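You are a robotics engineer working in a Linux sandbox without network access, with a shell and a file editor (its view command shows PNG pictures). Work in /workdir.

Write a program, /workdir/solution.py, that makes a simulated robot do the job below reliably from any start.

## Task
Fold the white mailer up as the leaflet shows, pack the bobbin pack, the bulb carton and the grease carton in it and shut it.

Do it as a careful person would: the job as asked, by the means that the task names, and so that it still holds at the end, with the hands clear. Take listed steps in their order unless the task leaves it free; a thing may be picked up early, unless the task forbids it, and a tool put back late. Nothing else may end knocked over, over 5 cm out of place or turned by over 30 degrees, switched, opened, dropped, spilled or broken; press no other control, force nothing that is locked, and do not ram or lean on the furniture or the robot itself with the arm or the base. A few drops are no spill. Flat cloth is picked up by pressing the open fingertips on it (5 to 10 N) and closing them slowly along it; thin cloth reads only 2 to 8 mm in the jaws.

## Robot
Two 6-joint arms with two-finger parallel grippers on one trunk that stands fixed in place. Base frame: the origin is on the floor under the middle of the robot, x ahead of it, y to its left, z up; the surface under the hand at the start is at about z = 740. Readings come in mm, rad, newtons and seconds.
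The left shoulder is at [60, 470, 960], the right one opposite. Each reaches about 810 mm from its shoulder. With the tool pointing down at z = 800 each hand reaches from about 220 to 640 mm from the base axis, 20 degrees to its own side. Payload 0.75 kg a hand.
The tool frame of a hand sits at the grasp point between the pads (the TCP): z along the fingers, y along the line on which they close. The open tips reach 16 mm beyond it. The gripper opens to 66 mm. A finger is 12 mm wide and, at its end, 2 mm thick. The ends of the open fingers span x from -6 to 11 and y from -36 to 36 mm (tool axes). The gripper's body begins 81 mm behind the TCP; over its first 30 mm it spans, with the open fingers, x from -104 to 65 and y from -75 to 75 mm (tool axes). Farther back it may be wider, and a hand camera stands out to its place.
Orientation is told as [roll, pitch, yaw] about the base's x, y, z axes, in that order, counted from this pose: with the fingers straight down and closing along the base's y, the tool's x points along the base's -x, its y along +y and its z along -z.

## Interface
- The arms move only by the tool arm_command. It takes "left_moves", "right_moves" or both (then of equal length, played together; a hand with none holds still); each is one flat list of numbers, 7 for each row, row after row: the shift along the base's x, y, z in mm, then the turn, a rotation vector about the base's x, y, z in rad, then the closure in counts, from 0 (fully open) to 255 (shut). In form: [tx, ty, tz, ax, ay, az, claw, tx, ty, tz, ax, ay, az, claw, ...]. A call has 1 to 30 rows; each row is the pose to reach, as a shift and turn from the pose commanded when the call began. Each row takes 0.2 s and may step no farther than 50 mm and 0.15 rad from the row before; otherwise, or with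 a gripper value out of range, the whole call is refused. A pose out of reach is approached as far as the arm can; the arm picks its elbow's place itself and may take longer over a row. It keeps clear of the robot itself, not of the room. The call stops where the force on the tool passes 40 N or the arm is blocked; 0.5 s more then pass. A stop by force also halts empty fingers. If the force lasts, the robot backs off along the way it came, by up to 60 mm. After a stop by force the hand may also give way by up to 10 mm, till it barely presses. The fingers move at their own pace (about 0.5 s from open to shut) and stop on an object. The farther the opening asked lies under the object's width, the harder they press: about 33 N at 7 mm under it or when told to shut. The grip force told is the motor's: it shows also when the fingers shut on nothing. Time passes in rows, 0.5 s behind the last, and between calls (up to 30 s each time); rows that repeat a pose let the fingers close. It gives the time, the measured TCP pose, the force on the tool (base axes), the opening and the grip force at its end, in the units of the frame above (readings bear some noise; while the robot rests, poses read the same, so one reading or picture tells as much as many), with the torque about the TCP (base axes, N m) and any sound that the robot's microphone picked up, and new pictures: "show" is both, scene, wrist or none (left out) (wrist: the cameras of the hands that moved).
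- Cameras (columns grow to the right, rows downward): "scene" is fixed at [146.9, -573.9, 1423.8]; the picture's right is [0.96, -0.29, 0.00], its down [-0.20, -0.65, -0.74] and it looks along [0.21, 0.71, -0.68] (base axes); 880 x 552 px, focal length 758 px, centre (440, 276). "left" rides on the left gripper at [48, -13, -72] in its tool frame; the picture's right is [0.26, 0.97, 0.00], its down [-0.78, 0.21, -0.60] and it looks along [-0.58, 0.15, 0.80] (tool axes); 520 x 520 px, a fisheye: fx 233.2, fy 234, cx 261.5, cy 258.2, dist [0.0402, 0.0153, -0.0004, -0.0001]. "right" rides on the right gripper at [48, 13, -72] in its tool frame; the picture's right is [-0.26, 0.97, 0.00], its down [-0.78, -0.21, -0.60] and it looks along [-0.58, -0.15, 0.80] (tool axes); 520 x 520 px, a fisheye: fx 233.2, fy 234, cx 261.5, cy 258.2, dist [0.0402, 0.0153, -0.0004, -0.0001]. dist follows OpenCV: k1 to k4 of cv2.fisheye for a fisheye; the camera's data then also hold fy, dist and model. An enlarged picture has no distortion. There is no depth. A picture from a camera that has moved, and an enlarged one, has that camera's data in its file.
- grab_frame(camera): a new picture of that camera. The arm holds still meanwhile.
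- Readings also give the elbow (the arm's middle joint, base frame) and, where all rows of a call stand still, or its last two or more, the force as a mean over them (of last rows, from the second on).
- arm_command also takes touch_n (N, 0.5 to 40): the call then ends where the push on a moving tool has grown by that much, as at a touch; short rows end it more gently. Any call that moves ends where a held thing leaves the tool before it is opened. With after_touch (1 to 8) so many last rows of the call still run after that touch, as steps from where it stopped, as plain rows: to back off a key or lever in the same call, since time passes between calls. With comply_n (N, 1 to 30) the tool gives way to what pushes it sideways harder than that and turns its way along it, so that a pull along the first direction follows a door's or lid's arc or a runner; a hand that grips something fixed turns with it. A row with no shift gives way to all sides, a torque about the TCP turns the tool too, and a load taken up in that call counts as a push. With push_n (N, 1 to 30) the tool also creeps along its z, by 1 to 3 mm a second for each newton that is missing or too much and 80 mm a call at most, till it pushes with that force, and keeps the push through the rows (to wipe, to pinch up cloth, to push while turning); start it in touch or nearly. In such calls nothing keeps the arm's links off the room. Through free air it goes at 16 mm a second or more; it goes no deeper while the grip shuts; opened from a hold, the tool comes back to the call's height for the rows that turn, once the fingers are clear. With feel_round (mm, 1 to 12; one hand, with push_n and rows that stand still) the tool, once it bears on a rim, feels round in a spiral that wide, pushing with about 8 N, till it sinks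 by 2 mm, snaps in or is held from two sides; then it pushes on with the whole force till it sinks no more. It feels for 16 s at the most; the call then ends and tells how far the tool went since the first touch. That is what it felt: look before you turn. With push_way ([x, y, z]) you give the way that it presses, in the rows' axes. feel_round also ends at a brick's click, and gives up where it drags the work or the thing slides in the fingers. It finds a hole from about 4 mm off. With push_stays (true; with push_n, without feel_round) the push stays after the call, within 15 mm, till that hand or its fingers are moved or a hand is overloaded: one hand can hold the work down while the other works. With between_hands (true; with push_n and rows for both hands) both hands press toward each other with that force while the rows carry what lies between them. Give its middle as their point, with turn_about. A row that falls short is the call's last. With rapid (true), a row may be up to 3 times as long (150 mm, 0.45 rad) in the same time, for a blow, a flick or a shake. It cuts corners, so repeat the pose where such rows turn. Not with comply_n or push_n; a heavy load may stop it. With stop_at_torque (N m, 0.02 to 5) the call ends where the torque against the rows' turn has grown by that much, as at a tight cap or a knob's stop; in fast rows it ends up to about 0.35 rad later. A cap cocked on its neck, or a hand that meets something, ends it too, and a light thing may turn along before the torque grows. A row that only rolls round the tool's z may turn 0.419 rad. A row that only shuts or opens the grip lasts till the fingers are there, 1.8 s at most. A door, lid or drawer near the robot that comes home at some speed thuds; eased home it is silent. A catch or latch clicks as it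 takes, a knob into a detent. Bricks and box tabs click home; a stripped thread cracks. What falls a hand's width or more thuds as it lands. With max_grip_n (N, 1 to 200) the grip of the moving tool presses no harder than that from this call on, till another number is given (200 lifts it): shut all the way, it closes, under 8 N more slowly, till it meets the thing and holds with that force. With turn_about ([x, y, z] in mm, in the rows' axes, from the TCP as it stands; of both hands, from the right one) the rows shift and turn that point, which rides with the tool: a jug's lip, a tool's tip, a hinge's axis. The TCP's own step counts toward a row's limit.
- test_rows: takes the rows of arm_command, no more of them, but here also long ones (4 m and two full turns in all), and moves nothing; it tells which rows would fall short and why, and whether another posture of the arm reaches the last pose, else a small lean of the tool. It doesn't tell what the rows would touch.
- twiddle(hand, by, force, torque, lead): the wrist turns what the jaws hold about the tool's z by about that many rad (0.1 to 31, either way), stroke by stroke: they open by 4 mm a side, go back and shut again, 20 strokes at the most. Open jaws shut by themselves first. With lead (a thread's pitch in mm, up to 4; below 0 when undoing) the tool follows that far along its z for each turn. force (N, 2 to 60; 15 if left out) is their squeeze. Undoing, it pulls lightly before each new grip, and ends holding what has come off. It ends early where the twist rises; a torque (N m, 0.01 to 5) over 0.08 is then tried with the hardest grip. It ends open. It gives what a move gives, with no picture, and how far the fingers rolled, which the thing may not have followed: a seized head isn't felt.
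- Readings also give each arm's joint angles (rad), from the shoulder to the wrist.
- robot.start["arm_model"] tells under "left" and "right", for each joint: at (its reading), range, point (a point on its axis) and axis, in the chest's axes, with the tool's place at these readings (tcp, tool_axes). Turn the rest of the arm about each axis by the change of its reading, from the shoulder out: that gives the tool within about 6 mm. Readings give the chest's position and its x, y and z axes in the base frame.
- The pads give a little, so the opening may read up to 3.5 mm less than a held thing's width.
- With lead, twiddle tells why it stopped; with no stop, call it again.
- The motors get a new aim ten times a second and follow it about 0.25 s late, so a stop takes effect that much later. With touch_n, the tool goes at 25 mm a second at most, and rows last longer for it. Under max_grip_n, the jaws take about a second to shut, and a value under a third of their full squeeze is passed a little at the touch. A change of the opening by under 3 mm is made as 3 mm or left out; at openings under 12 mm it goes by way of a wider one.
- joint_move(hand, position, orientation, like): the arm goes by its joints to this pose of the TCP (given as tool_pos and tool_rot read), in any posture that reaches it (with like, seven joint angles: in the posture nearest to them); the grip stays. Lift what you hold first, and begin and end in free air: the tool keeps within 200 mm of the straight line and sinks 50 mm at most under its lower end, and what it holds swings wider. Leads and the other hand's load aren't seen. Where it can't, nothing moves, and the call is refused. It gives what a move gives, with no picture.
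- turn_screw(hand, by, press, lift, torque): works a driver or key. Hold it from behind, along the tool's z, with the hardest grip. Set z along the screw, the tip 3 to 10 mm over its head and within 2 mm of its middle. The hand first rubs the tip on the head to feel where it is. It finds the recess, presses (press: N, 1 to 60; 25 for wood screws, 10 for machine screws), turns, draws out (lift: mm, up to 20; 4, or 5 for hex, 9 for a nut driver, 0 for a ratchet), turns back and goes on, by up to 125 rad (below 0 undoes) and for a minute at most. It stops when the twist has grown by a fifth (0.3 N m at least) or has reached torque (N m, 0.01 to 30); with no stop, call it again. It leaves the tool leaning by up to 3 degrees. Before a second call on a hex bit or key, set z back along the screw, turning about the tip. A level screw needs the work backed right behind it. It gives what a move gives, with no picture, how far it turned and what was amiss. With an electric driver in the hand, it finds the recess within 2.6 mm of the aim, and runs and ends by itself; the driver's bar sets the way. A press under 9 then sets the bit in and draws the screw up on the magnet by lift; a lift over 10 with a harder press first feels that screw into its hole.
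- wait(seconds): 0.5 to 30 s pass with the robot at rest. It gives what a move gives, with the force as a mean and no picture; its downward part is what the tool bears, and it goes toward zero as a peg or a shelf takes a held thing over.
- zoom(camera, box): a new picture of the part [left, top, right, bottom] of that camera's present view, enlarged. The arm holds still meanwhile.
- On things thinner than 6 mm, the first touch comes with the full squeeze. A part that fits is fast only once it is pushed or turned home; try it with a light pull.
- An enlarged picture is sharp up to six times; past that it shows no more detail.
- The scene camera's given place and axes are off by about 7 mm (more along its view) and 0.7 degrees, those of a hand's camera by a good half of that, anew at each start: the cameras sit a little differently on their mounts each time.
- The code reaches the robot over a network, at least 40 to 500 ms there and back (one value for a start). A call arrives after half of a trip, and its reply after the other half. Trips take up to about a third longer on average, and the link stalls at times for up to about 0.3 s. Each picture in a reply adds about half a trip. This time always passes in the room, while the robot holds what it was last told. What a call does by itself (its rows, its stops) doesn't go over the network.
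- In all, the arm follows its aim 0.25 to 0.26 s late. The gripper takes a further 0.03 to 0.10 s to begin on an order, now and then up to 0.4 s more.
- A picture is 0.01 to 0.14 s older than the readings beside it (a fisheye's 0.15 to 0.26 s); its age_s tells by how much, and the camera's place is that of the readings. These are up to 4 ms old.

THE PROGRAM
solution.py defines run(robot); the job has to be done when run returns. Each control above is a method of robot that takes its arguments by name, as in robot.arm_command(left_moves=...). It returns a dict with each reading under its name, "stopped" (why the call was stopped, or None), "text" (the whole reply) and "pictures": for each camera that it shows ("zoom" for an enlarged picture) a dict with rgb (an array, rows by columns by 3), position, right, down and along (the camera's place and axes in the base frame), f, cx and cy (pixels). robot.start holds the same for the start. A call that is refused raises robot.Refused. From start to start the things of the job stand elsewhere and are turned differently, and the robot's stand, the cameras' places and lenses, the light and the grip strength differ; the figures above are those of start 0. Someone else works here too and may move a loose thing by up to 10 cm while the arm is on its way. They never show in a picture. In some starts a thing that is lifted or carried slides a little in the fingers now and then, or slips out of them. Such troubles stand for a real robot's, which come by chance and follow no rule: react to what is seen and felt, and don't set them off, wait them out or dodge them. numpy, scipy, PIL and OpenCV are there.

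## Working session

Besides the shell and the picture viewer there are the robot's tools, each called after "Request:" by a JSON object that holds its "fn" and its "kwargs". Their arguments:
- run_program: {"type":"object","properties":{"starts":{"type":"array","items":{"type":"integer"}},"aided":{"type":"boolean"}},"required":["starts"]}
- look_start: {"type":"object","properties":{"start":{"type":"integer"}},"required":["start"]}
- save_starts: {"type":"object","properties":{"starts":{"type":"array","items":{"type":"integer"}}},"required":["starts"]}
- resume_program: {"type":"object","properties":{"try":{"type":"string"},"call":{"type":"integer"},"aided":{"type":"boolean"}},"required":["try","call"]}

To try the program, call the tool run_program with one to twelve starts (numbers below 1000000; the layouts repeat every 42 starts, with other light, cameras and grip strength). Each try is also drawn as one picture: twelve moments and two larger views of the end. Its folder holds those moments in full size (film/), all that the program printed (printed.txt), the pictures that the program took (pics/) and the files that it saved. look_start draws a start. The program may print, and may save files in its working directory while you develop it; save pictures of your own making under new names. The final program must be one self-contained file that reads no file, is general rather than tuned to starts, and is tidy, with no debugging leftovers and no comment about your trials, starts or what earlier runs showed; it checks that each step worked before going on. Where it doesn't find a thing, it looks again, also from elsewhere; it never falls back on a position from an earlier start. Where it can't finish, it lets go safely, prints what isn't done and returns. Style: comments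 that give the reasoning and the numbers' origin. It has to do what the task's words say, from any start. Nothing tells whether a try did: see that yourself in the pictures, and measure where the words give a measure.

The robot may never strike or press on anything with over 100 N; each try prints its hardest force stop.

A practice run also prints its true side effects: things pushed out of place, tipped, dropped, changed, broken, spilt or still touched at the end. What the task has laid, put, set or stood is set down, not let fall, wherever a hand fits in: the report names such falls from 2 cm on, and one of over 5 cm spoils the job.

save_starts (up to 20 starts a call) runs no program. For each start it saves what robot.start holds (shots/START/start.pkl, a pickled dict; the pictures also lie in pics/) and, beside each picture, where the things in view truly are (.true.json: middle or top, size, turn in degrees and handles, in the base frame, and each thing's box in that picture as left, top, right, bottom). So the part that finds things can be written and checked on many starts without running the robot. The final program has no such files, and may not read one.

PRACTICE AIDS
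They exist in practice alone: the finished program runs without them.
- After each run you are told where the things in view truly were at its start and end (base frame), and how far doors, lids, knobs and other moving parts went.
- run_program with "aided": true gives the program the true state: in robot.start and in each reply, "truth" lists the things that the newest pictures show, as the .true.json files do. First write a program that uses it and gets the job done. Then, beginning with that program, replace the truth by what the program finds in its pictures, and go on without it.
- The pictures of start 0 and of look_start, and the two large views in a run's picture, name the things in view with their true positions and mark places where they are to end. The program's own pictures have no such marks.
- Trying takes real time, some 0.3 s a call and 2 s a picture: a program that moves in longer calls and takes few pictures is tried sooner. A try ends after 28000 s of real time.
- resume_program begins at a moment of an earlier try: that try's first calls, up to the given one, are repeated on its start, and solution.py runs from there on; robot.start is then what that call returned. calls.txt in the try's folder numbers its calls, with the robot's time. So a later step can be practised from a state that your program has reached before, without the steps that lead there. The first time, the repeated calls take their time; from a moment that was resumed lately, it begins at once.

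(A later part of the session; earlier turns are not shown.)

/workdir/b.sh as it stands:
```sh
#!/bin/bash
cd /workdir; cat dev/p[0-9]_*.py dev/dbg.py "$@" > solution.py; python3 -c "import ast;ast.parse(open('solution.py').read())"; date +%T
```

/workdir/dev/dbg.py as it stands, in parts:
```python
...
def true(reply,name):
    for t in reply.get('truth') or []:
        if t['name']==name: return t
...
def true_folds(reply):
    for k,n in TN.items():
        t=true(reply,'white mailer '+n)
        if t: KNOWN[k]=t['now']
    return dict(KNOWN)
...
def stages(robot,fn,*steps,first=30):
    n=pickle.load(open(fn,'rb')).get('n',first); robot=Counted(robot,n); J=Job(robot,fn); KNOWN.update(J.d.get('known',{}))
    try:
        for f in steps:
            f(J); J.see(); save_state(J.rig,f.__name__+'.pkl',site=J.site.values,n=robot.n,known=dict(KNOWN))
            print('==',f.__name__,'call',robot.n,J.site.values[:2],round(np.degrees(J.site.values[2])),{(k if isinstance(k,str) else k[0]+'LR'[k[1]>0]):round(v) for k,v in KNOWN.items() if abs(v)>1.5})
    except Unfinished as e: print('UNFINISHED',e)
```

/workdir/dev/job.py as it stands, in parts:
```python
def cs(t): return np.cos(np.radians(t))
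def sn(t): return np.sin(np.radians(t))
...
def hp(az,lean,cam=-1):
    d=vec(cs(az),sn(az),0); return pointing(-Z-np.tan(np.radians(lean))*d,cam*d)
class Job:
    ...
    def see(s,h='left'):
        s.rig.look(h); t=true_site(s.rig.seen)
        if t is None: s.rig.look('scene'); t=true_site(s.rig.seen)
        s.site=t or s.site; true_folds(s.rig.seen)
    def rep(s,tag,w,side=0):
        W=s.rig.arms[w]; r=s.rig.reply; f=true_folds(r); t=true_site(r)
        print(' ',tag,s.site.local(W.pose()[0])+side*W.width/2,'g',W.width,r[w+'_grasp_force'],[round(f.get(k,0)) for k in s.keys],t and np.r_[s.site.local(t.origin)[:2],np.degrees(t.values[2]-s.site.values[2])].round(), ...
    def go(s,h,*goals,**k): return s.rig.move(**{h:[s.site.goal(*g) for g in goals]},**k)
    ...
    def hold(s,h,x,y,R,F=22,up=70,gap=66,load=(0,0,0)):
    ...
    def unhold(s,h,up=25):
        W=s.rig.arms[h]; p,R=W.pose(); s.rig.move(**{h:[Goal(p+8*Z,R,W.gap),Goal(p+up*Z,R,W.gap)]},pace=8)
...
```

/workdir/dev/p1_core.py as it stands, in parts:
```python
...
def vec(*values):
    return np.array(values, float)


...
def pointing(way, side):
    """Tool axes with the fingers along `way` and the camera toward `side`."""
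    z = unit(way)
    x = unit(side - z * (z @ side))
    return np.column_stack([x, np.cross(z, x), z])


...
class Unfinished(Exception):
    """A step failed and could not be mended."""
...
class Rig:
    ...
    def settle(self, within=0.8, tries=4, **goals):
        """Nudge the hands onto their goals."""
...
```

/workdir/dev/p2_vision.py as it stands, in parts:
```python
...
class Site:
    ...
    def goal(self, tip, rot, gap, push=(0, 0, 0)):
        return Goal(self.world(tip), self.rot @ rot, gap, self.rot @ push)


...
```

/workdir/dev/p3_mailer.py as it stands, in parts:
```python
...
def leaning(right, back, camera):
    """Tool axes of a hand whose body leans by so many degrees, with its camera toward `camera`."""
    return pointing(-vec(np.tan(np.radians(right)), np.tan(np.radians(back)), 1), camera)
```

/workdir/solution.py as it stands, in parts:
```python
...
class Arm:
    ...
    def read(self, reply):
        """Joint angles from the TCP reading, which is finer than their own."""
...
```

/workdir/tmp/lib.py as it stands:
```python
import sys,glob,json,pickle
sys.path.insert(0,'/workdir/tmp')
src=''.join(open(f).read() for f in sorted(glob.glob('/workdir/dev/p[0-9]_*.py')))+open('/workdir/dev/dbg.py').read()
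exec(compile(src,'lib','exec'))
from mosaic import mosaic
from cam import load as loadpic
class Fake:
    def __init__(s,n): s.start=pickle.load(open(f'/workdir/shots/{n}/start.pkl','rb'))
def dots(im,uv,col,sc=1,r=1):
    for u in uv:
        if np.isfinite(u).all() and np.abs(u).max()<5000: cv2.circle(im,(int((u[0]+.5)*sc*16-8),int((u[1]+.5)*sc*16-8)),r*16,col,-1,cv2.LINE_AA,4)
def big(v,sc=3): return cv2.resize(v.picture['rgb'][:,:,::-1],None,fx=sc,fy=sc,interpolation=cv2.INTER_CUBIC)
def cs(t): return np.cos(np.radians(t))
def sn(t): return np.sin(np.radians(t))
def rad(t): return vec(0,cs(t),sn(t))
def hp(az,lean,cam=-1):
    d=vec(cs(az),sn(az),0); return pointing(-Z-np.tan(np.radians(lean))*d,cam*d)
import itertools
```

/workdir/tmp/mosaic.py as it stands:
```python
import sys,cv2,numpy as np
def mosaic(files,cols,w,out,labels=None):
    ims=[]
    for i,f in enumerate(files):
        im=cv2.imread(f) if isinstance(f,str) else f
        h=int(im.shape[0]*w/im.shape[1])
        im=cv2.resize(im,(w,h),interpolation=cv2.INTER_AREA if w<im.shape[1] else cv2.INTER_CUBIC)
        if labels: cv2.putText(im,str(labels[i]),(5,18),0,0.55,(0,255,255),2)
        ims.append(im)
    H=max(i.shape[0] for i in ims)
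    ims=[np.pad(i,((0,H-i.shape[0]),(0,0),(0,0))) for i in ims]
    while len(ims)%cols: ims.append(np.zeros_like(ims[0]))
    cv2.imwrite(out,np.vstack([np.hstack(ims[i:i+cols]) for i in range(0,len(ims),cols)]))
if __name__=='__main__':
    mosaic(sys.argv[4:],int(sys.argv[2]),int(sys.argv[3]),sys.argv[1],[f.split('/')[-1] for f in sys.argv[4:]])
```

```bash
cd /workdir && cat runs/045_start39/printed.txt; python3 tmp/mosaic.py tmp/m.png 4 400 runs/045_start39/z0.png runs/045_start39/z11.png runs/045_start39/z15.png runs/045_start39/z19.png runs/045_start39/z20.png runs/045_start39/z21.png runs/045_start39/z22.png runs/045_start39/z23.png; cat dev/e15.py dev/e13.py
```

```text
0 [  26.1 -105.7   -2. ] 29.1 4.1 -0.0 0 [368.0, 113.0, 742.0] [-12.1 -12.8  10.9] [103.1  -2.6   4.6]
0 [  24.1 -102.9    0.7] 29.1 3.1 2.3 1 [372.0, 113.0, 743.0] [-1.6 -8.  -7.8] [103.7  -1.5   4.7]
11 [  24.  -101.9    4.2] 29.1 3.2 5.2 2 [373.0, 113.0, 744.0] [-2.9 -8.1 -7.5] [103.8  -1.1   4.7]
15 [  23.4 -101.2    7.2] 29.1 3.3 7.5 2 [374.0, 113.0, 745.0] [-1.5 -8.  -8.4] [103.9  -0.8   4.8]
19 [ 22.6 -99.5  10.5] 29.1 3.4 11.0 3 [375.0, 113.0, 745.0] [-1.9 -6.7 -8.8] [103.9  -0.5   4.9]
20 [ 21.3 -79.1  18.6] 24.0 0.0 -0.0 0 [376.0, 113.0, 742.0] [-0.6 -0.2 -3. ] [104.1  -0.3   4.9]
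21 [ 22.8 -66.1  21.9] 0.0 0.1 -0.0 0 [376.0, 113.0, 742.0] [ 1.2 -0.4 -5.5] [104.   -0.3   4.9]
22 [ 23.1 -65.9  22.3] 0.0 0.0 -0.0 0 [376.0, 113.0, 742.0] [ 2.3  0.2 -4. ] [104.   -0.3   4.9]
23 [ 23.4 -65.8  22.9] 0.0 0.0 -0.0 0 [376.0, 113.0, 742.0] [ 1.4  1.9 -5. ] [104.   -0.3   4.9]
== fine call 134 [376. 113.] -91 {'back': 77, 'wingL': 51}
def backB(J):
    J.keys=[('wing',-1),'back','lid',('back ear',1)]
    J.go('right',([110,-30,40],leaning(25,0,-X),66))
    J.hold('right',128,-48,hp(8,31,1),up=40,F=28,load=-5*Y); J.see()
    T=np.array([(45,-65,52,42,238),(62,-65,47,33,240),(75,-50,38,25,255),(85,-10,30,20,260),(95,15,30,24,255),(110,15,24,40,250),(125,15,20,50,250),(160,5,18,72,265)],float)
    def B(th,off=0):
        x,lam,el,roll=[np.interp(th,T[:,0],T[:,k]) for k in (1,2,3,4)]
        b=-sn(lam)*X+cs(lam)*rad(el)
        return vec(x,54,1.5)+np.interp(th,(45,80,130,160),(45,55,55,48))*rad(th)+4*rad(th-90)+off*vec(-1,.2,.35),pointing(-b,X)@about(Z,roll),0
    J.go('left',([-200,130,110],B(45)[1],0),B(36,90),B(36))
    for t0,t1 in((40,70),(73,88),(92,110),(113,135),(138,152)):
        J.go('left',*[B(t) for t in np.linspace(t0,t1,6)],pace=8,touching=True); J.rep(t1,'left')
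    J.robot.wait(seconds=15); J.rep('held','left')
    J.go('left',*[B(t) for t in np.linspace(145,85,10)],pace=15); J.go('left',B(80,60),(vec(-200,130,120),B(85)[1],0)); J.rep('free','left')

def dragB(J):
    J.unhold('right',15); J.go('left',([-200,0,150],leaning(-15,-10,X),66))
    J.drag('right',122,-10,hp(8,31,1),vec(388,105,-np.pi/2),up=20)
def front(J):
    J.keys=['front',('front ear',1),('outer',1),('inner',1)]
    J.hold('right',105,-2,hp(5,31,-1),up=30,F=28,load=7*Y); J.go('left',([10,-80,110],leaning(0,-9,X),66)); J.see()
    o=vec(24,-54,0); G,side=J.lift('left',o,-Y,52,X,top=50,F=4.5)
    def S(d,z,lean):
        R=leaning(-(lean-9)*2,-lean,X); side=R[:,1]*np.sign(R[:,1]@-Y); return o-d*Y+z*Z-side*15,R,30
    P=[(45,7,9),(35,22,9),(25,30,9),(13,36,10),(1,41,11),(-12,41,12),(-22,37,13),(-30,30,14),(-36,20,14)]
    J.go('left',*[S(*p) for p in P[:5]],pace=6,touching=True); J.rep('90','left',side)
    J.go('left',*[S(*p) for p in P[3:0:-1]],pace=10,touching=True)
    J.unhold('right',15); J.hold('right',147,0,hp(5,30,-1),up=15,F=28,load=4*Y); J.see()
    J.go('left',*[S(*p) for p in P[2:5]],pace=6,touching=True); J.rep('90','left',side)
    J.go('left',*[S(*p) for p in P[5:]],pace=6,touching=True); J.rep('end','left',side); J.robot.wait(seconds=15); J.rep('held','left',side)
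    J.go('left',*[S(d,z+3,l) for d,z,l in P[:2:-1]],S(22,75,10),pace=10); J.rep('free','left',side)
def run(robot): stages(robot,'/workdir/dev/backA.pkl',backB,dragB,front)
def rad(t): return vec(0,np.cos(np.radians(t)),np.sin(np.radians(t)))
def backA(J):
    J.keys=[('wing',-1),'back','lid']
    p0=J.at('right'); J.go('right',(p0+12*Z,leaning(32,0,-X),66),pace=6); J.hold('right',45,-15,30,up=25,back=-12,gap=0); print(J.rig.arms['right'].force)
    def A(th,gap=0):
        el=np.interp(th,(0,45,80,100,112),(90,125,135,138,140)); return folded('lid',(-72.3,168,18),{'back':th}),pointing(-rad(el),rad(el+90)),gap
    for t0,t1 in ((0,40),(40,75),(75,96)):
        J.go('left',*[A(t) for t in np.linspace(t0,t1,6)],pace=12,touching=True,max_grip_n=18); J.rep(t1,'left')
    J.robot.wait(seconds=15)
    p,R,_=A(96); J.go('left',(p,R,40),(p,R,40),(p-40*R[:,2],R,40),max_grip_n=200); J.rep('free','left')
    J.go('left',([-200,20,150],leaning(-20,0,-Y),0))
    p0=J.at('right'); J.go('right',(p0+12*Z,leaning(30,-12,-X),0),pace=6)
def backB(J):
    J.keys=[('wing',-1),'back','lid',('back ear',-1)]
    J.hold('right',125,-15,30,up=25,F=25); print(J.rig.arms['right'].force); J.see()
    def B(th,off=0):
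        lam=np.interp(th,(60,90,130,172),(35,30,20,15)); el=np.interp(th,(60,90,130,172),(33,40,65,80))
        b=-np.sin(np.radians(lam))*X+np.cos(np.radians(lam))*rad(el)
        return vec(np.interp(th,(80,105),(-60,10)),54,1.5)+43*rad(th)+4*rad(th-90)+off*b,pointing(-b,X)@about(Z,250),0
    J.go('left',([-200,160,110],B(50)[1],0),B(42,70),B(42))
    for t0,t1 in ((45,80),(80,105),(105,130),(130,176)):
        J.go('left',*[B(t) for t in np.linspace(t0,t1,6)],pace=8,touching=True); J.rep(t1,'left')
    J.rig.look('scene')
    J.go('left',*[B(t) for t in np.linspace(170,85,10)],pace=15); J.go('left',(vec(-200,130,120),B(85)[1],0)); J.rep('free','left')
def run(robot): stages(robot,'/workdir/dev/wing.pkl',backA,backB)
```

View /workdir/tmp/m.png

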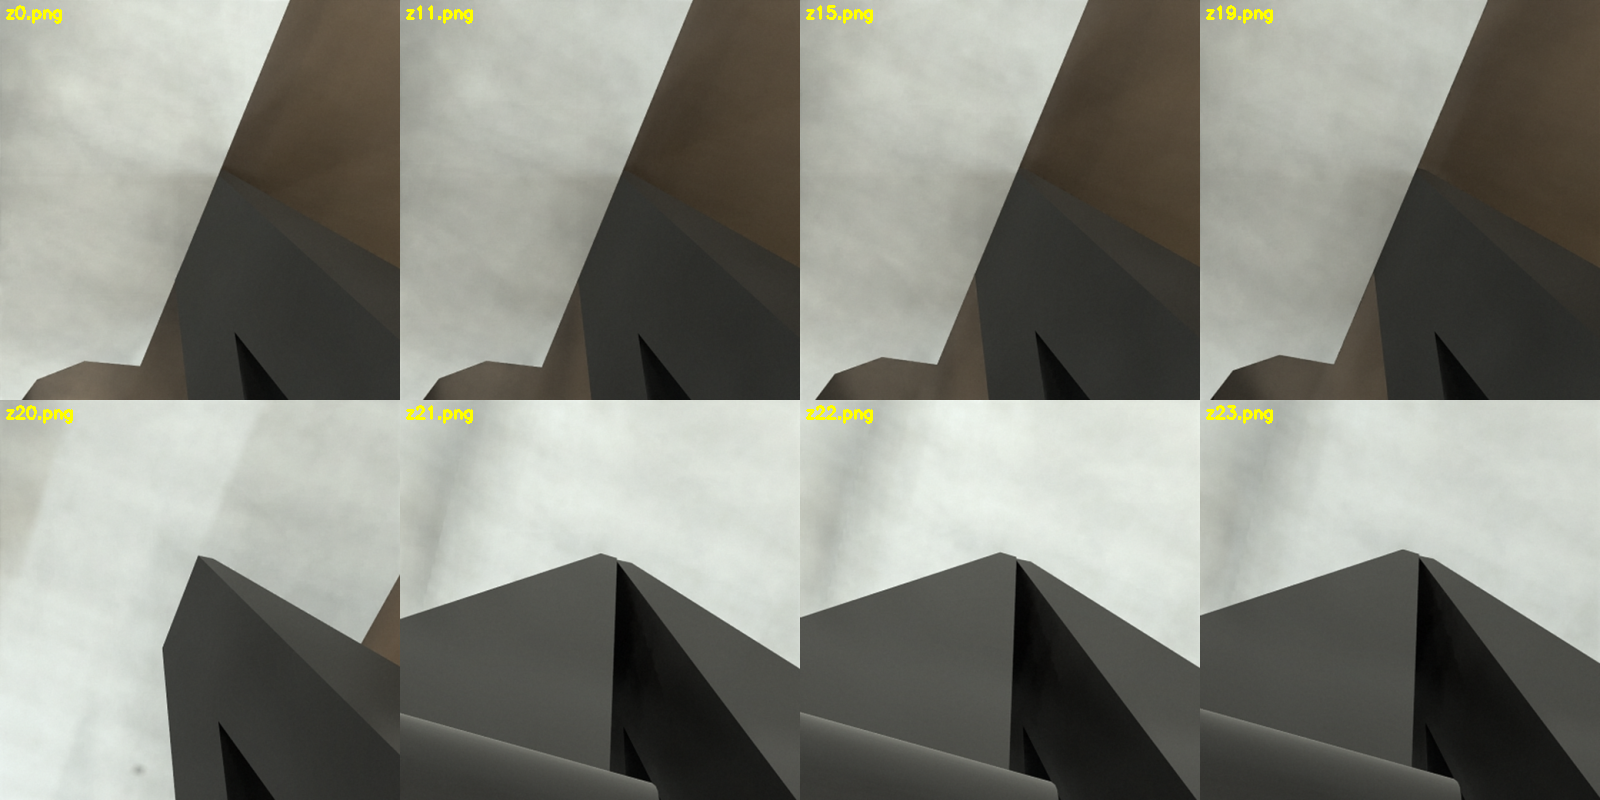

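View /workdir/runs/045_start39/film.png

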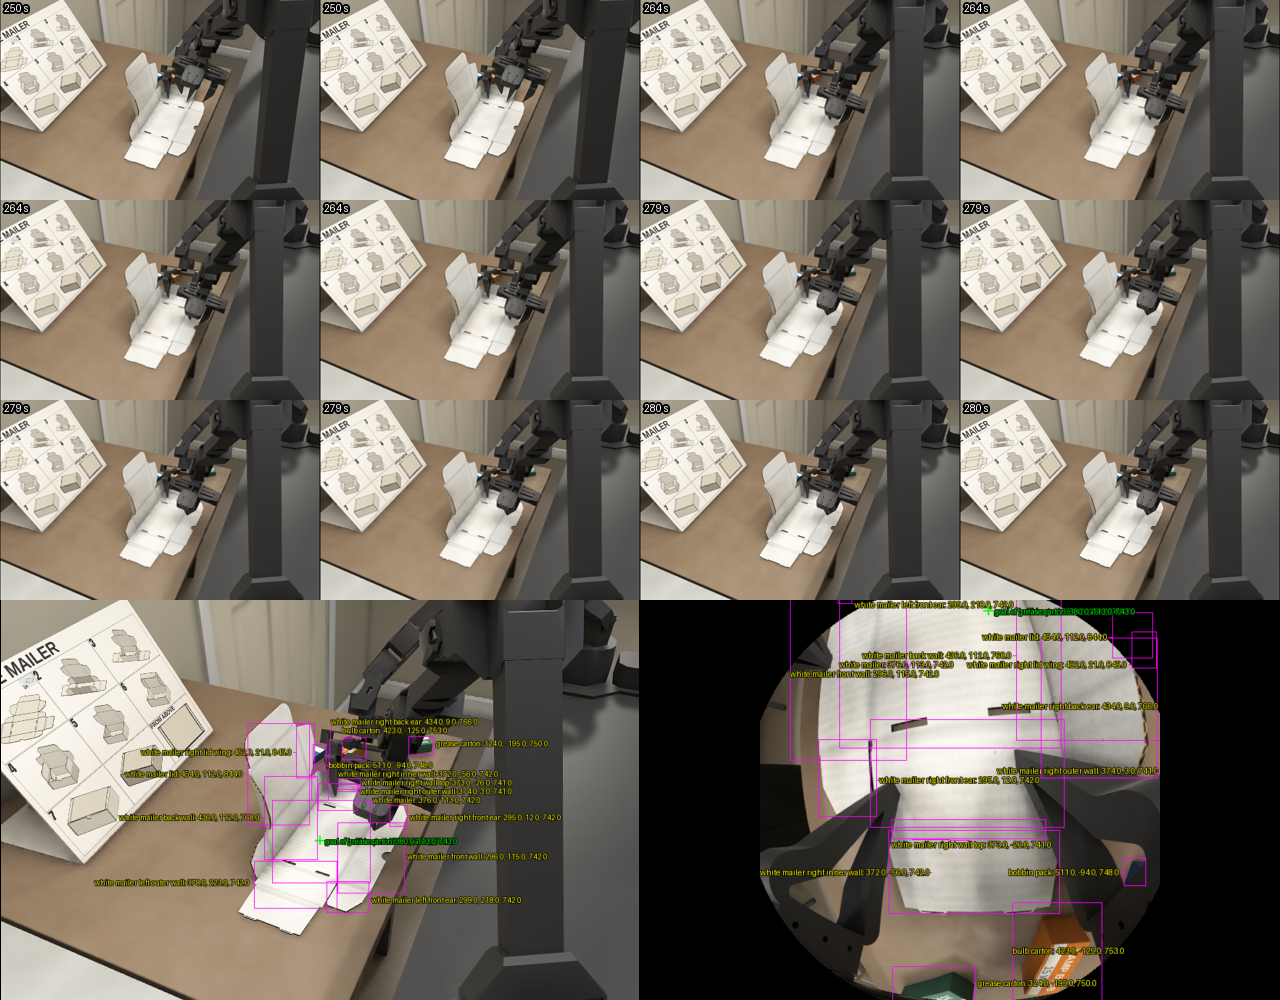

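```bash
cd /workdir && cat > dev/e18.py <<'EOF'
def attempt(s,F=4.5,lean=9,pace=3,x=24,inw=3,lean2=None,down=-6,close=True):
    w='left'; o=vec(x,-54,0); out=-Y; r=52; W=s.rig.arms[w]; lean2=lean if lean2 is None else lean2
    def G(rad,a,g,dz=0,claw=None):
        R=pointing(-Z-np.tan(np.radians(np.interp(a,(0,40),(lean,lean2))))*out,X); side=R[:,1]*np.sign(R[:,1]@out)
        return (o+rad*(cs(a)*out+sn(a)*Z)+dz*Z-side*g/2,R,g if claw is None else claw)
    s.see(); cl=0 if close else 66
    s.go(w,G(r+6,0,66,dz=40),G(r+6,0,66,dz=14),max_grip_n=200); s.rig.settle(**{w:s.site.goal(*G(r+6,0,66,dz=9))})
    s.go(w,G(r+6,0,66,dz=down),pace=3,touching=True)
    if close:
        for _ in range(2): s.go(w,*[G(r+6,0,66,dz=down,claw=0)]*2,touching=True,max_grip_n=F)
    s.go(w,G(r+2 if close else r-inw,0,66,dz=down,claw=cl),pace=1.2,touching=True); log=[W.width]
    s.go(w,G(r-inw,0,66,dz=6,claw=cl),pace=pace/3,touching=True); log.append(true(s.rig.reply,'white mailer front wall')['now'])
    for a in (16,24,34,48):
        s.go(w,G(r-inw,a,66,claw=cl),pace=pace,touching=True); log.append(true(s.rig.reply,'white mailer front wall')['now'])
        if log[-1]<1: break
    m=true(s.rig.reply,'white mailer')
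    print(dict(F=F,lean=lean,pace=pace,x=x,inw=inw,lean2=lean2,close=close),np.array(log),m['centre'],m['yaw'],m['tilt'])
    s.go(w,G(r+8,a,66),G(r+20,a,66),max_grip_n=200)
def batch(J):
    attempt(J,F=2.5); attempt(J,close=False,inw=5); attempt(J,F=3.5,lean=0); attempt(J,F=3.5,lean=22); attempt(J,F=3.5,x=60); attempt(J,F=3.5,pace=12)
def run(robot): stages(robot,'/workdir/dev/prefront.pkl',batch)
EOF
./b.sh dev/job.py dev/e18.py
```

```text
01:18:12
```

Request:
{"fn": "resume_program", "kwargs": {"try": "042_start39", "call": 100, "aided": true}}

```text
start 39: the program ran to its end; ended at 307 s after 35 calls; force stops 0; side effects: parcel right side is still touched; picture: runs/046_start39/film.png
truly, at the start (base frame, mm): white mailer middle [320.0, 115.0, 741.0], turned -90.0 degrees; bobbin pack middle [511.0, -94.0, 748.0], turned -104.0 degrees; white mailer inside top [324.0, 115.0, 743.0], turned -90.0 degrees; bulb carton middle [423.0, -125.0, 753.0], turned 169.0 degrees; grease carton middle [324.0, -195.0, 750.0], turned -52.0 degrees; white mailer left back ear middle [399.0, 219.0, 741.0], turned to 0.0 degrees (shut 90.0, open 0.0); white mailer back wall middle [400.0, 115.0, 741.0], turned to -0.0 degrees (shut 90.0, open 0.0); white mailer left outer wall middle [319.0, 225.0, 741.0], turned to -0.0 degrees (shut 90.0, open 0.0); white mailer left lid wing middle [480.0, 207.0, 741.0], turned to 0.0 degrees (shut 90.0, open 0.0); white mailer left wall top middle [319.0, 255.0, 741.0], turned to 0.0 degrees (shut 90.0, open 0.0); white mailer lid middle [479.0, 115.0, 741.0], turned to -0.0 degrees (shut 90.0, open 0.0); white mailer left inner wall middle [319.0, 284.0, 741.0], turned to 0.0 degrees (shut 90.0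, open 0.0); white mailer left front ear middle [240.0, 218.0, 741.0], turned to -0.0 degrees (shut 90.0, open 0.0); white mailer front wall middle [239.0, 115.0, 741.0], turned to -0.0 degrees (shut 90.0, open 0.0); white mailer right back ear middle [399.0, 12.0, 741.0], turned to 0.0 degrees (shut 90.0, open 0.0); white mailer right lid wing middle [480.0, 24.0, 741.0], turned to 0.0 degrees (shut 90.0, open 0.0)
truly, at the end (base frame, mm): white mailer middle [370.0, 113.0, 742.0], turned -89.0 degrees; bobbin pack middle [511.0, -94.0, 748.0], turned -104.0 degrees; white mailer inside top [374.0, 113.0, 743.0], turned -89.0 degrees; bulb carton middle [423.0, -125.0, 753.0], turned 169.0 degrees; grease carton middle [324.0, -195.0, 750.0], turned -52.0 degrees; white mailer right outer wall middle [372.0, 3.0, 741.0], turned to 0.0 degrees (shut 90.0, open 0.0); white mailer right wall top middle [372.0, -27.0, 741.0], turned to 1.2 degrees (shut 90.0, open 0.0); white mailer front wall middle [290.0, 112.0, 742.0], turned to -0.0 degrees (shut 90.0, open 0.0); white mailer right inner wall middle [373.0, -56.0, 742.0], turned to -0.0 degrees (shut 90.0, open 0.0); white mailer right back ear middle [432.0, 11.0, 766.0], turned to -1.3 degrees (shut 90.0, open 0.0); white mailer right front ear middle [293.0, 9.0, 742.0], turned to 1.3 degrees (shut 90.0, open 0.0); white mailer right lid wing middle [450.0, 23.0, 845.0], turned to 0.2 degrees (shut 90.0, open 0.0); white mailer left front ear middle [290.0, 216.0, 742.0], turned to 0.1 degrees (shut 90.0, open 0.0); white mailer back wall middle [431.0, 114.0, 768.0], turned to 76.6 degrees (shut 90.0, open 0.0); white mailer left outer wall middle [369.0, 223.0, 742.0], turned to 0.0 degrees (shut 90.0,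 open 0.0); white mailer lid middle [449.0, 114.0, 844.0], turned to 0.4 degrees (shut 90.0, open 0.0)
truly, parts that move: white mailer left back ear turns from 90 (shut) to 0 (open) degrees: 0 at the start, 0 to 0 on the way, 0 at the end; white mailer back wall turns from 90 (shut) to 0 (open) degrees: -0 at the start, -0 to 76.6 on the way, 76.6 at the end; white mailer left outer wall turns from 90 (shut) to 0 (open) degrees: -0 at the start, -0 to -0 on the way, 0 at the end; white mailer left lid wing turns from 90 (shut) to 0 (open) degrees: 0 at the start, 0 to 51.4 on the way, 51.4 at the end; white mailer left wall top turns from 90 (shut) to 0 (open) degrees: 0 at the start, 0 to 0 on the way, 0 at the end; white mailer lid turns from 90 (shut) to 0 (open) degrees: -0 at the start, -0 to 0.5 on the way, 0.4 at the end; white mailer left inner wall turns from 90 (shut) to 0 (open) degrees: 0 at the start, 0 to 0 on the way, 0 at the end; white mailer left front ear turns from 90 (shut) to 0 (open) degrees: -0 at the start, -0 to 0.1 on the way, 0.1 at the end
{'F': 2.5, 'lean': 9, 'pace': 3, 'x': 24, 'inw': 3, 'lean2': 9, 'close': True} [46.7  3.2  0.3] [370.0, 113.0, 742.0] -89.0 0
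{'F': 4.5, 'lean': 9, 'pace': 3, 'x': 24, 'inw': 5, 'lean2': 9, 'close': False} [65.9  0.3  0.3] [370.0, 113.0, 742.0] -89.0 0
{'F': 3.5, 'lean': 0, 'pace': 3, 'x': 24, 'inw': 3, 'lean2': 0, 'close': True} [58.2 -0.  -0. ] [370.0, 113.0, 742.0] -89.0 0
UNFINISHED the left arm's joints do not allow the pose at [289.  88. 792.]
```

```bash
cd /workdir && python3 - <<'EOF'
s=open('dev/e18.py').read()
s=s.replace("attempt(J,F=2.5); attempt(J,close=False,inw=5); attempt(J,F=3.5,lean=0); attempt(J,F=3.5,lean=22); attempt(J,F=3.5,x=60); attempt(J,F=3.5,pace=12)",
"attempt(J,F=7,x=50); attempt(J,F=4.5,x=50); attempt(J,F=10,x=50); attempt(J,F=7,x=50,lean=3)")
s=s.replace("for a in (16,24,34,48)","for a in (14,18,22,26,30,35,40,48)")
open('dev/e18.py','w').write(s)
EOF
./b.sh dev/job.py dev/e18.py; grep -v "^truly" runs/031_start39/printed.txt | head -30; sed -n '/^def wing/,/^def run/p' runs/031_start39/solution.py
```

```text
01:21:08
  stair -6 [-0.7 -1.3 -1.3]
  down [-123.2  165.8   -1.3] g 65.9 1.5 [0, 0, 0] [0. 0.] 
  in [-115.6  170.5   -1.5] g 27.2 2.7 [0, 0, 0] [-1.  1.] 
  eased [-115.2  170.9    3.2] g 25.0 3.4 [6, 0, 0] [-1.  1.] 
  top [-93.1 170.9  37.5] g 21.8 1.9 [62, 0, 0] [-1.  1.] 
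  off [-123.9  164.8    3.7] g 40.0 0.1 [30, 0, 0] [-1.  1.] 
  90 [-81.1 167.7  18.7] g 40.3 0.7 [72, 0, 0] [-1.  1.] 
  pinch [-73.8 167.7  18.1] g 1.9 33.0 [90, 0, 0] [0. 0.] 
== wing call 50 [321. 116.] -91 {'wingL': 90}
  40 [-77.  135.5  87. ] g 2.2 11.6 [78, 12, 10] [ -0.7 -15. ] 
  80 [-80.9  67.5 120.6] g 2.6 12.0 [79, 44, 12] [ -3.5 -31.1] 
  112 [-84.8   4.6 101.6] g 2.6 10.3 [86, 69, 26] [ -4.4 -32.1] 
  free [-72.7 -35.2 125.1] g 30.4 0.0 [52, 32, 26] [ -4.4 -32.1] 
== backA call 61 [290. 121.] -82 {'back': 32, 'lid': 26, 'wingL': 52}
  90 [-59.7  61.1  43.8] g 0.0 25.3 [52, 74, 12, 0] [-1.  -6.9] 
  130 [-58.8  32.7  36. ] g 0.0 25.9 [52, 91, 13, 0] [ -1.9 -20.9] 
  176 [-57.4  17.3   8.3] g 0.0 25.6 [52, 107, 18, 0] [ -2.5 -32. ] 
  free [-95.1 113.5  72.4] g 0.0 26.3 [52, 53, 13, 0] [ -2.8 -33.9] 
== backB call 69 [256. 119.] -72 {'back': 53, 'lid': 13, 'wingL': 52}
def wing(J):
    J.keys=[('wing',-1),'back','lid']; J.see()
    J.go('right',([120,50,100],leaning(20,0,-X),66)); J.go('left',([-150,60,100],leaning(0,0,-Y),60))
    J.hold('right',50,120,32); J.see()
    G,side=J.lift('left',vec(-72.3,165,0),-X,43.4,-Y,top=50)
    J.go('left',*[G(42,a,40,dz=-d) for a,d in ((25,13),(35,13),(45,13),(60,14),(75,17),(90,22))],pace=6,touching=True); J.rep('90',"left",side)
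    J.see(); R=leaning(0,0,-Y); p=vec(-72.3,168,18)
    J.go('left',(p,R,20),(p,R,0),(p,R,0),pace=6,touching=True); J.rep('pinch','left')
def backA(J):
    J.keys=[('wing',-1),'back','lid']
    p0=J.at('right'); J.go('right',(p0+12*Z,leaning(32,0,-X),66),pace=6); J.hold('right',162,0,25,up=25)
    def A(th,gap=0):
        el=np.interp(th,(0,45,80,100,112),(90,115,128,136,140)); return folded('lid',(-72.3,168,18),{'back':th}),pointing(-rad(el),rad(el+90)),gap
    for t0,t1 in ((0,40),(40,80),(80,112)):
        J.go('left',*[A(t) for t in np.linspace(t0,t1,6)],pace=12,touching=True,max_grip_n=10); J.rep(t1,'left')
    J.robot.wait(seconds=10)
    p,R,_=A(112); J.go('left',(p,R,30),(p,R,30),(p-40*R[:,2],R,30),max_grip_n=200); J.rep('free','left')
    J.go('left',([-200,20,150],leaning(-20,0,-Y),0))
def backB(J):
    J.keys=[('wing',-1),'back','lid',('back ear',-1)]
    def B(th,off=0):
        lam=np.interp(th,(60,90,130,172),(35,30,25,20)); el=np.interp(th,(60,90,130,172),(33,45,65,80))
        b=-np.sin(np.radians(lam))*X+np.cos(np.radians(lam))*rad(el)
        return vec(-60,54,1.5)+43*rad(th)+4*rad(th-90)+off*b,pointing(-b,X)@about(Z,250),0
    J.go('left',([-200,160,110],B(50)[1],0),B(45,70),B(45))
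    for t0,t1 in ((50,90),(90,130),(130,176)):
        J.go('left',*[B(t) for t in np.linspace(t0,t1,6)],pace=8,touching=True); J.rep(t1,'left')
    J.rig.look('scene')
    J.go('left',*[B(t) for t in np.linspace(170,70,10)],B(70,70),pace=15); J.rep('free','left')
def run(robot): stages(robot,'/workdir/dev/st39.pkl',wing,backA,backB)
```

Request:
{"fn": "resume_program", "kwargs": {"try": "042_start39", "call": 100, "aided": true}}

```text
start 39: the program ran to its end; ended at 353 s after 62 calls; force stops 0; side effects: parcel right side is still touched; picture: runs/047_start39/film.png
truly, at the start (base frame, mm): white mailer middle [320.0, 115.0, 741.0], turned -90.0 degrees; bobbin pack middle [511.0, -94.0, 748.0], turned -104.0 degrees; white mailer inside top [324.0, 115.0, 743.0], turned -90.0 degrees; bulb carton middle [423.0, -125.0, 753.0], turned 169.0 degrees; grease carton middle [324.0, -195.0, 750.0], turned -52.0 degrees; white mailer left back ear middle [399.0, 219.0, 741.0], turned to 0.0 degrees (shut 90.0, open 0.0); white mailer back wall middle [400.0, 115.0, 741.0], turned to -0.0 degrees (shut 90.0, open 0.0); white mailer left outer wall middle [319.0, 225.0, 741.0], turned to -0.0 degrees (shut 90.0, open 0.0); white mailer left lid wing middle [480.0, 207.0, 741.0], turned to 0.0 degrees (shut 90.0, open 0.0); white mailer left wall top middle [319.0, 255.0, 741.0], turned to 0.0 degrees (shut 90.0, open 0.0); white mailer lid middle [479.0, 115.0, 741.0], turned to -0.0 degrees (shut 90.0, open 0.0); white mailer left inner wall middle [319.0, 284.0, 741.0], turned to 0.0 degrees (shut 90.0, open 0.0); white mailer left front ear middle [240.0, 218.0, 741.0], turned to -0.0 degrees (shut 90.0, open 0.0); white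 mailer front wall middle [239.0, 115.0, 741.0], turned to -0.0 degrees (shut 90.0, open 0.0); white mailer right back ear middle [399.0, 12.0, 741.0], turned to 0.0 degrees (shut 90.0, open 0.0); white mailer right lid wing middle [480.0, 24.0, 741.0], turned to 0.0 degrees (shut 90.0, open 0.0)
truly, at the end (base frame, mm): white mailer middle [390.0, 106.0, 742.0], turned -92.0 degrees; bobbin pack middle [511.0, -94.0, 748.0], turned -104.0 degrees; white mailer inside top [394.0, 106.0, 743.0], turned -92.0 degrees; bulb carton middle [423.0, -125.0, 753.0], turned 169.0 degrees; grease carton middle [324.0, -195.0, 750.0], turned -52.0 degrees; white mailer right outer wall middle [386.0, -4.0, 741.0], turned to -0.0 degrees (shut 90.0, open 0.0); white mailer right wall top middle [385.0, -33.0, 741.0], turned to 1.2 degrees (shut 90.0, open 0.0); white mailer right inner wall middle [384.0, -63.0, 742.0], turned to -0.0 degrees (shut 90.0, open 0.0); white mailer right back ear middle [447.0, 0.0, 766.0], turned to -1.3 degrees (shut 90.0, open 0.0); white mailer right front ear middle [309.0, 6.0, 751.0], turned to 1.4 degrees (shut 90.0, open 0.0); white mailer front wall middle [312.0, 109.0, 751.0], turned to 20.6 degrees (shut 90.0, open 0.0); white mailer right lid wing middle [466.0, 12.0, 845.0], turned to 0.1 degrees (shut 90.0, open 0.0); white mailer back wall middle [451.0, 104.0, 767.0], turned to 76.3 degrees (shut 90.0, open 0.0); white mailer lid middle [469.0, 103.0, 844.0], turned to 0.4 degrees (shut 90.0, open 0.0); white mailer left front ear middle [317.0, 213.0, 751.0], turned to 0.0 degrees (shut 90.0, open 0.0); white mailer left outer wall middle [395.0, 216.0, 742.0], turned to 0.0 degrees (shut 90.0, open 0.0)
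truly, parts that move: white mailer left back ear turns from 90 (shut) to 0 (open) degrees: 0 at the start, 0 to 0 on the way, 0 at the end; white mailer back wall turns from 90 (shut) to 0 (open) degrees: -0 at the start, -0 to 76.6 on the way, 76.3 at the end; white mailer left outer wall turns from 90 (shut) to 0 (open) degrees: -0 at the start, -0.2 to -0 on the way, 0 at the end; white mailer left lid wing turns from 90 (shut) to 0 (open) degrees: 0 at the start, 0 to 51.4 on the way, 51.4 at the end; white mailer left wall top turns from 90 (shut) to 0 (open) degrees: 0 at the start, 0 to 0 on the way, 0 at the end; white mailer lid turns from 90 (shut) to 0 (open) degrees: -0 at the start, -0 to 0.5 on the way, 0.4 at the end; white mailer left inner wall turns from 90 (shut) to 0 (open) degrees: 0 at the start, 0 to 0 on the way, 0 at the end; white mailer left front ear turns from 90 (shut) to 0 (open) degrees: -0 at the start, -0 to 0.1 on the way, 0 at the end
{'F': 7, 'lean': 9, 'pace': 3, 'x': 50, 'inw': 3, 'lean2': 9, 'close': True} [19.2  2.3  7.6 10.3 13.6 -0. ] [379.0, 110.0, 742.0] -90.0 0
{'F': 4.5, 'lean': 9, 'pace': 3, 'x': 50, 'inw': 3, 'lean2': 9, 'close': True} [27.5  2.7  5.9  9.3 12.3 14.8 -0. ] [380.0, 110.0, 742.0] -91.0 0
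{'F': 10, 'lean': 9, 'pace': 3, 'x': 50, 'inw': 3, 'lean2': 9, 'close': True} [19.2  3.4  7.4  0.5] [389.0, 107.0, 742.0] -92.0 0
{'F': 7, 'lean': 3, 'pace': 3, 'x': 50, 'inw': 3, 'lean2': 3, 'close': True} [53.1  4.1  5.9  8.3 11.7 13.3 16.2 20.9 25.7 42. ] [390.0, 106.0, 744.0] -92.0 2
== batch call 162 [390. 106.] -92 {'front': 21, 'back': 76, 'wingL': 51}
```

```bash
cd /workdir && cat dev/e17.py | sed -n 1,40p | cut -c1-220; cat tmp/clear.py | head -80
```

```text
def backB(J):
    J.keys=[('wing',-1),'back','lid',('back ear',1)]
    J.go('right',([110,-30,40],leaning(25,0,-X),66))
    J.hold('right',128,-48,hp(8,31,1),up=40,F=28,load=-5*Y); J.see()
    T=np.array([(45,-65,52,42,238),(62,-65,47,33,240),(75,-50,38,25,255),(85,-10,30,20,260),(95,15,30,24,255),(110,15,24,40,250),(125,15,20,50,250),(160,5,18,72,265)],float)
    def B(th,off=0):
        x,lam,el,roll=[np.interp(th,T[:,0],T[:,k]) for k in (1,2,3,4)]
        b=-sn(lam)*X+cs(lam)*rad(el)
        return vec(x,54,1.5)+np.interp(th,(45,80,130,160),(45,55,55,48))*rad(th)+4*rad(th-90)+off*vec(-1,.2,.35),pointing(-b,X)@about(Z,roll),0
    J.go('left',([-200,130,110],B(45)[1],0),B(36,90),B(36))
    for t0,t1 in((40,70),(73,88),(92,110),(113,135),(138,152)):
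        J.go('left',*[B(t) for t in np.linspace(t0,t1,6)],pace=8,touching=True); J.rep(t1,'left')
    J.robot.wait(seconds=15); J.rep('held','left')
    J.go('left',*[B(t) for t in np.linspace(145,85,10)],pace=15); J.go('left',B(80,60),(vec(-200,130,120),B(85)[1],0)); J.rep('free','left')

def dragB(J):
    J.unhold('right',15); J.go('left',([-200,0,150],leaning(-15,-10,X),66))
    J.drag('right',122,-10,hp(8,31,1),vec(388,105,-np.pi/2),up=20)
def front(J):
    J.keys=['front',('front ear',1),('outer',1),('inner',1)]
    o=vec(24,-54,0); G,side=J.lift('left',o,-Y,52,X,top=62,F=4.5)
    def S(d,z,lean):
        R=leaning(-(lean-9)*2,-lean,X); side=R[:,1]*np.sign(R[:,1]@-Y); return o-d*Y+z*Z-side*15,R,30
    P=[(45,7,9),(35,22,9),(25,30,9),(13,36,10),(1,41,11),(-12,41,12),(-22,37,13),(-30,30,14),(-36,20,14)]
    J.go('left',*[S(*p) for p in P[:5]],pace=6,touching=True); J.rep('90','left',side)
    J.go('left',*[S(*p) for p in P[3:0:-1]],pace=10,touching=True)
    J.unhold('right',15); J.hold('right',147,0,hp(5,30,-1),up=15,F=28,load=4*Y); J.see()
    J.go('left',*[S(*p) for p in P[2:5]],pace=6,touching=True); J.rep('90','left',side)
    J.go('left',*[S(*p) for p in P[5:]],pace=6,touching=True); J.rep('end','left',side); J.robot.wait(seconds=15); J.rep('held','left',side)
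    J.go('left',*[S(d,z+3,l) for d,z,l in P[:2:-1]],S(22,75,10),pace=10); J.rep('free','left',side)
def run(robot): stages(robot,'/workdir/dev/prefront.pkl',front)
from lib import *
from scipy.spatial import cKDTree
def boxpts(lo,hi,st=6):
    ax=[np.linspace(l,h,max(2,int((h-l)/st)+1)) for l,h in zip(lo,hi)]
    G=np.stack(np.meshgrid(*ax,indexing='ij'),-1); m=np.zeros(G.shape[:3],bool); m[[0,-1]]=1; m[:,[0,-1]]=1; m[:,:,[0,-1]]=1
    return G[m]
def finger():
    P=[]
    for b in np.arange(0,93,3.):
        x0=-5.2-.37*b if b<=70 else (-31 if b<76 else -21); x1=5.2+.16*b if b<54 else (25 if b<76 else 15)
        y0=.09*min(b,75); y1=min(1.5+.43*b,26)
        for x in np.linspace(x0,x1,max(2,int((x1-x0)/6)+1)): P+=[(x,y0,-b),(x,y1,-b)]
        for y in np.linspace(y0,y1,int((y1-y0)/6)+2)[1:-1]: P+=[(x0,y,-b),(x1,y,-b)]
    return np.array(P)
F=finger()
BODY={'rail':boxpts((-40,-78,-120),(25,78,-90),8),'eye':boxpts((25,-25,-112),(65,25,-88),8),'d405':boxpts((-118,-27,-160),(-60,27,-110),9),
      'brk':boxpts((-60,-20,-150),(-30,20,-122),10),'motor':boxpts((-32,-34,-240),(32,34,-120),12)}
def hand(gap):
    parts={'f+':F+(0,gap/2,0),'f-':F*(1,-1,1)-(0,gap/2,0),**BODY}
    return np.vstack(list(parts.values())),np.concatenate([[k]*len(v) for k,v in parts.items()])
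_H={}
def handpts(g):
    k=round(g[2]); 
    if k not in _H: _H[k]=hand(k)
    P,L=_H[k]; return P@g[1].T+g[0],L,-P[:,2]
def poly_dist(p,poly):
    a=np.array(poly,float); b=np.roll(a,-1,0); d=b-a; r=p[:,None]-a; t=np.clip((r*d).sum(2)/np.maximum((d*d).sum(1),1e-9),0,1)
    dist=np.sqrt(((r-t[...,None]*d)**2).sum(2).min(1))
    cr=((a[:,1]>p[:,1:2])!=(b[:,1]>p[:,1:2]))&(r[...,0]<d[:,0]*r[...,1]/np.where(d[:,1]==0,1e-9,d[:,1]))
    return np.where(cr.sum(1)%2,0,dist)
def panel_dist(P,name,folds):
    R,t=panel_frame(name,folds); p=(P-t)@R; o=np.array(PANELS[name][3]); dz=np.maximum(np.abs(p[:,2]-1.5)-1.5,0)
    out=np.full(len(P),60.); m=(dz<60)&(p[:,:2]>o.min(0)-60).all(1)&(p[:,:2]<o.max(0)+60).all(1)
    if m.any(): out[m]=np.hypot(poly_dist(p[m,:2],o),dz[m])
    return out
def joints(name,site,g):
    """analytic reach, q4,q5,q6"""
    tip,R=site.goal(*g)[:2]; w=tip-R@TIP-200*R[:,2]; sh=vec(60,470 if name=='left' else -470,960); d=w-sh; D=np.linalg.norm(d)
    h=unit(vec(d[0],d[1],0)); el=np.arctan2(d[2],np.hypot(*d[:2])); c=np.clip((D*D+300**2-305.9**2)/(2*D*300),-1,1); e=el-np.arccos(c)
    f=h*np.cos(e)+Z*np.sin(e); y=np.cross(Z,h); x=np.cross(y,f); M=np.c_[x,y,f].T@R
    q5=np.arccos(np.clip(M[2,2],-1,1)); q4=np.arctan2(M[1,2],M[0,2]); q6=np.arctan2(M[2,1],-M[2,0])
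    return D,q4,q5,q6,w,w-300*f
def report(name,site,g,folds,other=None,skip=(),near=14,cartons=True):
    P,L,b=handpts(g); out=[]
    need=np.clip(.13*b-1,0,14)
    for n in PANELS:
        if n in skip: m=(L!='f+')&(L!='f-')
        else: m=b>near
        d=panel_dist(P[m],n,folds); k=(d-need[m]).argmin(); out.append((d[k]-need[m][k],f"{L[m][k]}@{b[m][k]:.0f}-{n}:{d[k]:.0f}"))
    m=b>60; z=P[m,2]-(np.where(P[m,0]>205,28,0) if cartons else 0); k=z.argmin(); out.append((z[k]-10,f"{L[m][k]}-table:{z[k]:.0f}"))
    W=site.world(P); d=np.hypot(np.maximum(W[:,0]-181,0),np.maximum(W[:,2]-838,0))+np.minimum(0,np.maximum(W[:,0]-181,W[:,2]-838)); k=d.argmin(); out.append((d[k]-14,f"{L[k]}-slab:{d[k]:.0f}"))
    D,q4,q5,q6,w,e=joints(name,site,g)
    out.append(((585-D)/2,f"reach:{D:.0f}")); out.append((min(q5-.4,2.05-q5)*60,f"q5:{q5:.2f}")); out.append(((2.85-abs(q6))*60,f"q6:{q6:.2f}")); out.append(((2.3-abs(q4))*60,f"q4:{q4:.2f}"))
    if other is not None:
        d=cKDTree(handpts(other)[0]).query(P[::2])[0].min(); out.append(((d-40)/2,f"other:{d:.0f}"))
    out.sort(key=lambda t:t[0]); return out
def show(tag,*a,**k):
    o=report(*a,**k); print(tag,f"{o[0][0]:.0f}",' | '.join(s for v,s in o[:4] if v<12).replace("'",""))
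if __name__=='__main__':
    st=Fake(39).start; site=Site(320,115,-np.pi/2)
    for n in HANDS:
        a=Arm(n,st); g=(vec(10,20,30),leaning(20,-10,unit(vec(1,-1,0))),20); print(a.angles(*site.goal(*g)[:2],a.q).round(2).tolist(),np.round(joints(n,site,g)[:4],2).tolist())
```

```bash
cd /workdir && cat > dev/e19.py <<'EOF'
def lift2(s,w,o,out,r,cam,key,top=56,F=6,lean=3,inw=3):
    W=s.rig.arms[w]; R=pointing(-Z-np.tan(np.radians(lean))*out,cam); side=R[:,1]*np.sign(R[:,1]@out); down=-6
    G=lambda rad,a,g,dz=0,claw=None:(o+rad*(cs(a)*out+sn(a)*Z)+dz*Z-side*g/2,R,g if claw is None else claw)
    s.go(w,G(r+6,0,66,dz=50),G(r+6,0,66,dz=14),max_grip_n=200); s.rig.settle(**{w:s.site.goal(*G(r+6,0,66,dz=9))})
    s.go(w,G(r+6,0,66,dz=down),pace=3,touching=True)
    for _ in range(2): s.go(w,*[G(r+6,0,66,dz=down,claw=0)]*2,touching=True,max_grip_n=F)
    s.go(w,G(r+2,0,66,dz=down,claw=0),pace=1.2,touching=True); s.rep('in',w,side)
    s.go(w,G(r-inw,0,66,dz=6,claw=0),pace=1,touching=True); s.rep('eased',w,side)
    for a in (20,30,42,top):
        s.go(w,G(r-inw,a,66,claw=0),pace=3,touching=True); s.rep(a,w,side)
    s.go(w,G(r-inw,top,66,claw=66),G(r-inw,top,66,claw=66),G(r+8,top-25,50),G(r+8,5,40),max_grip_n=200); s.rep('off',w,side)
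    return G,side
def front(J):
    J.keys=['front',('front ear',1),('outer',1),('inner',1)]
    o=vec(30,-54,0); G,side=lift2(J,'left',o,-Y,52,X,'front')
    if true_folds(J.rig.reply)['front']<10: raise Unfinished('no lift')
    def S(d,z,lean):
        R=leaning(-(lean-9)*2,-lean,X); side=R[:,1]*np.sign(R[:,1]@-Y); return o-d*Y+z*Z-side*15,R,30
    P=[(45,7,9),(35,22,9),(25,30,9),(13,36,10),(1,41,11),(-12,41,12),(-22,37,13),(-30,30,14),(-36,20,14)]
    J.go('left',*[S(*p) for p in P[:5]],pace=6,touching=True); J.rep('90','left',side)
    J.go('left',*[S(*p) for p in P[3:0:-1]],pace=10,touching=True); J.rep('back','left',side)
    J.unhold('right',15); J.hold('right',147,0,hp(5,30,-1),up=15,F=28,load=4*Y); J.see()
    J.go('left',*[S(*p) for p in P[2:5]],pace=6,touching=True); J.rep('90','left',side)
    J.go('left',*[S(*p) for p in P[5:]],pace=6,touching=True); J.rep('end','left',side); J.robot.wait(seconds=15); J.rep('held','left',side)
    J.go('left',*[S(d,z+3,l) for d,z,l in P[:2:-1]],S(22,75,10),pace=10); J.rep('free','left',side)
def run(robot): stages(robot,'/workdir/dev/prefront.pkl',front)
EOF
./b.sh dev/job.py dev/e19.py
```

```text
01:26:44
```

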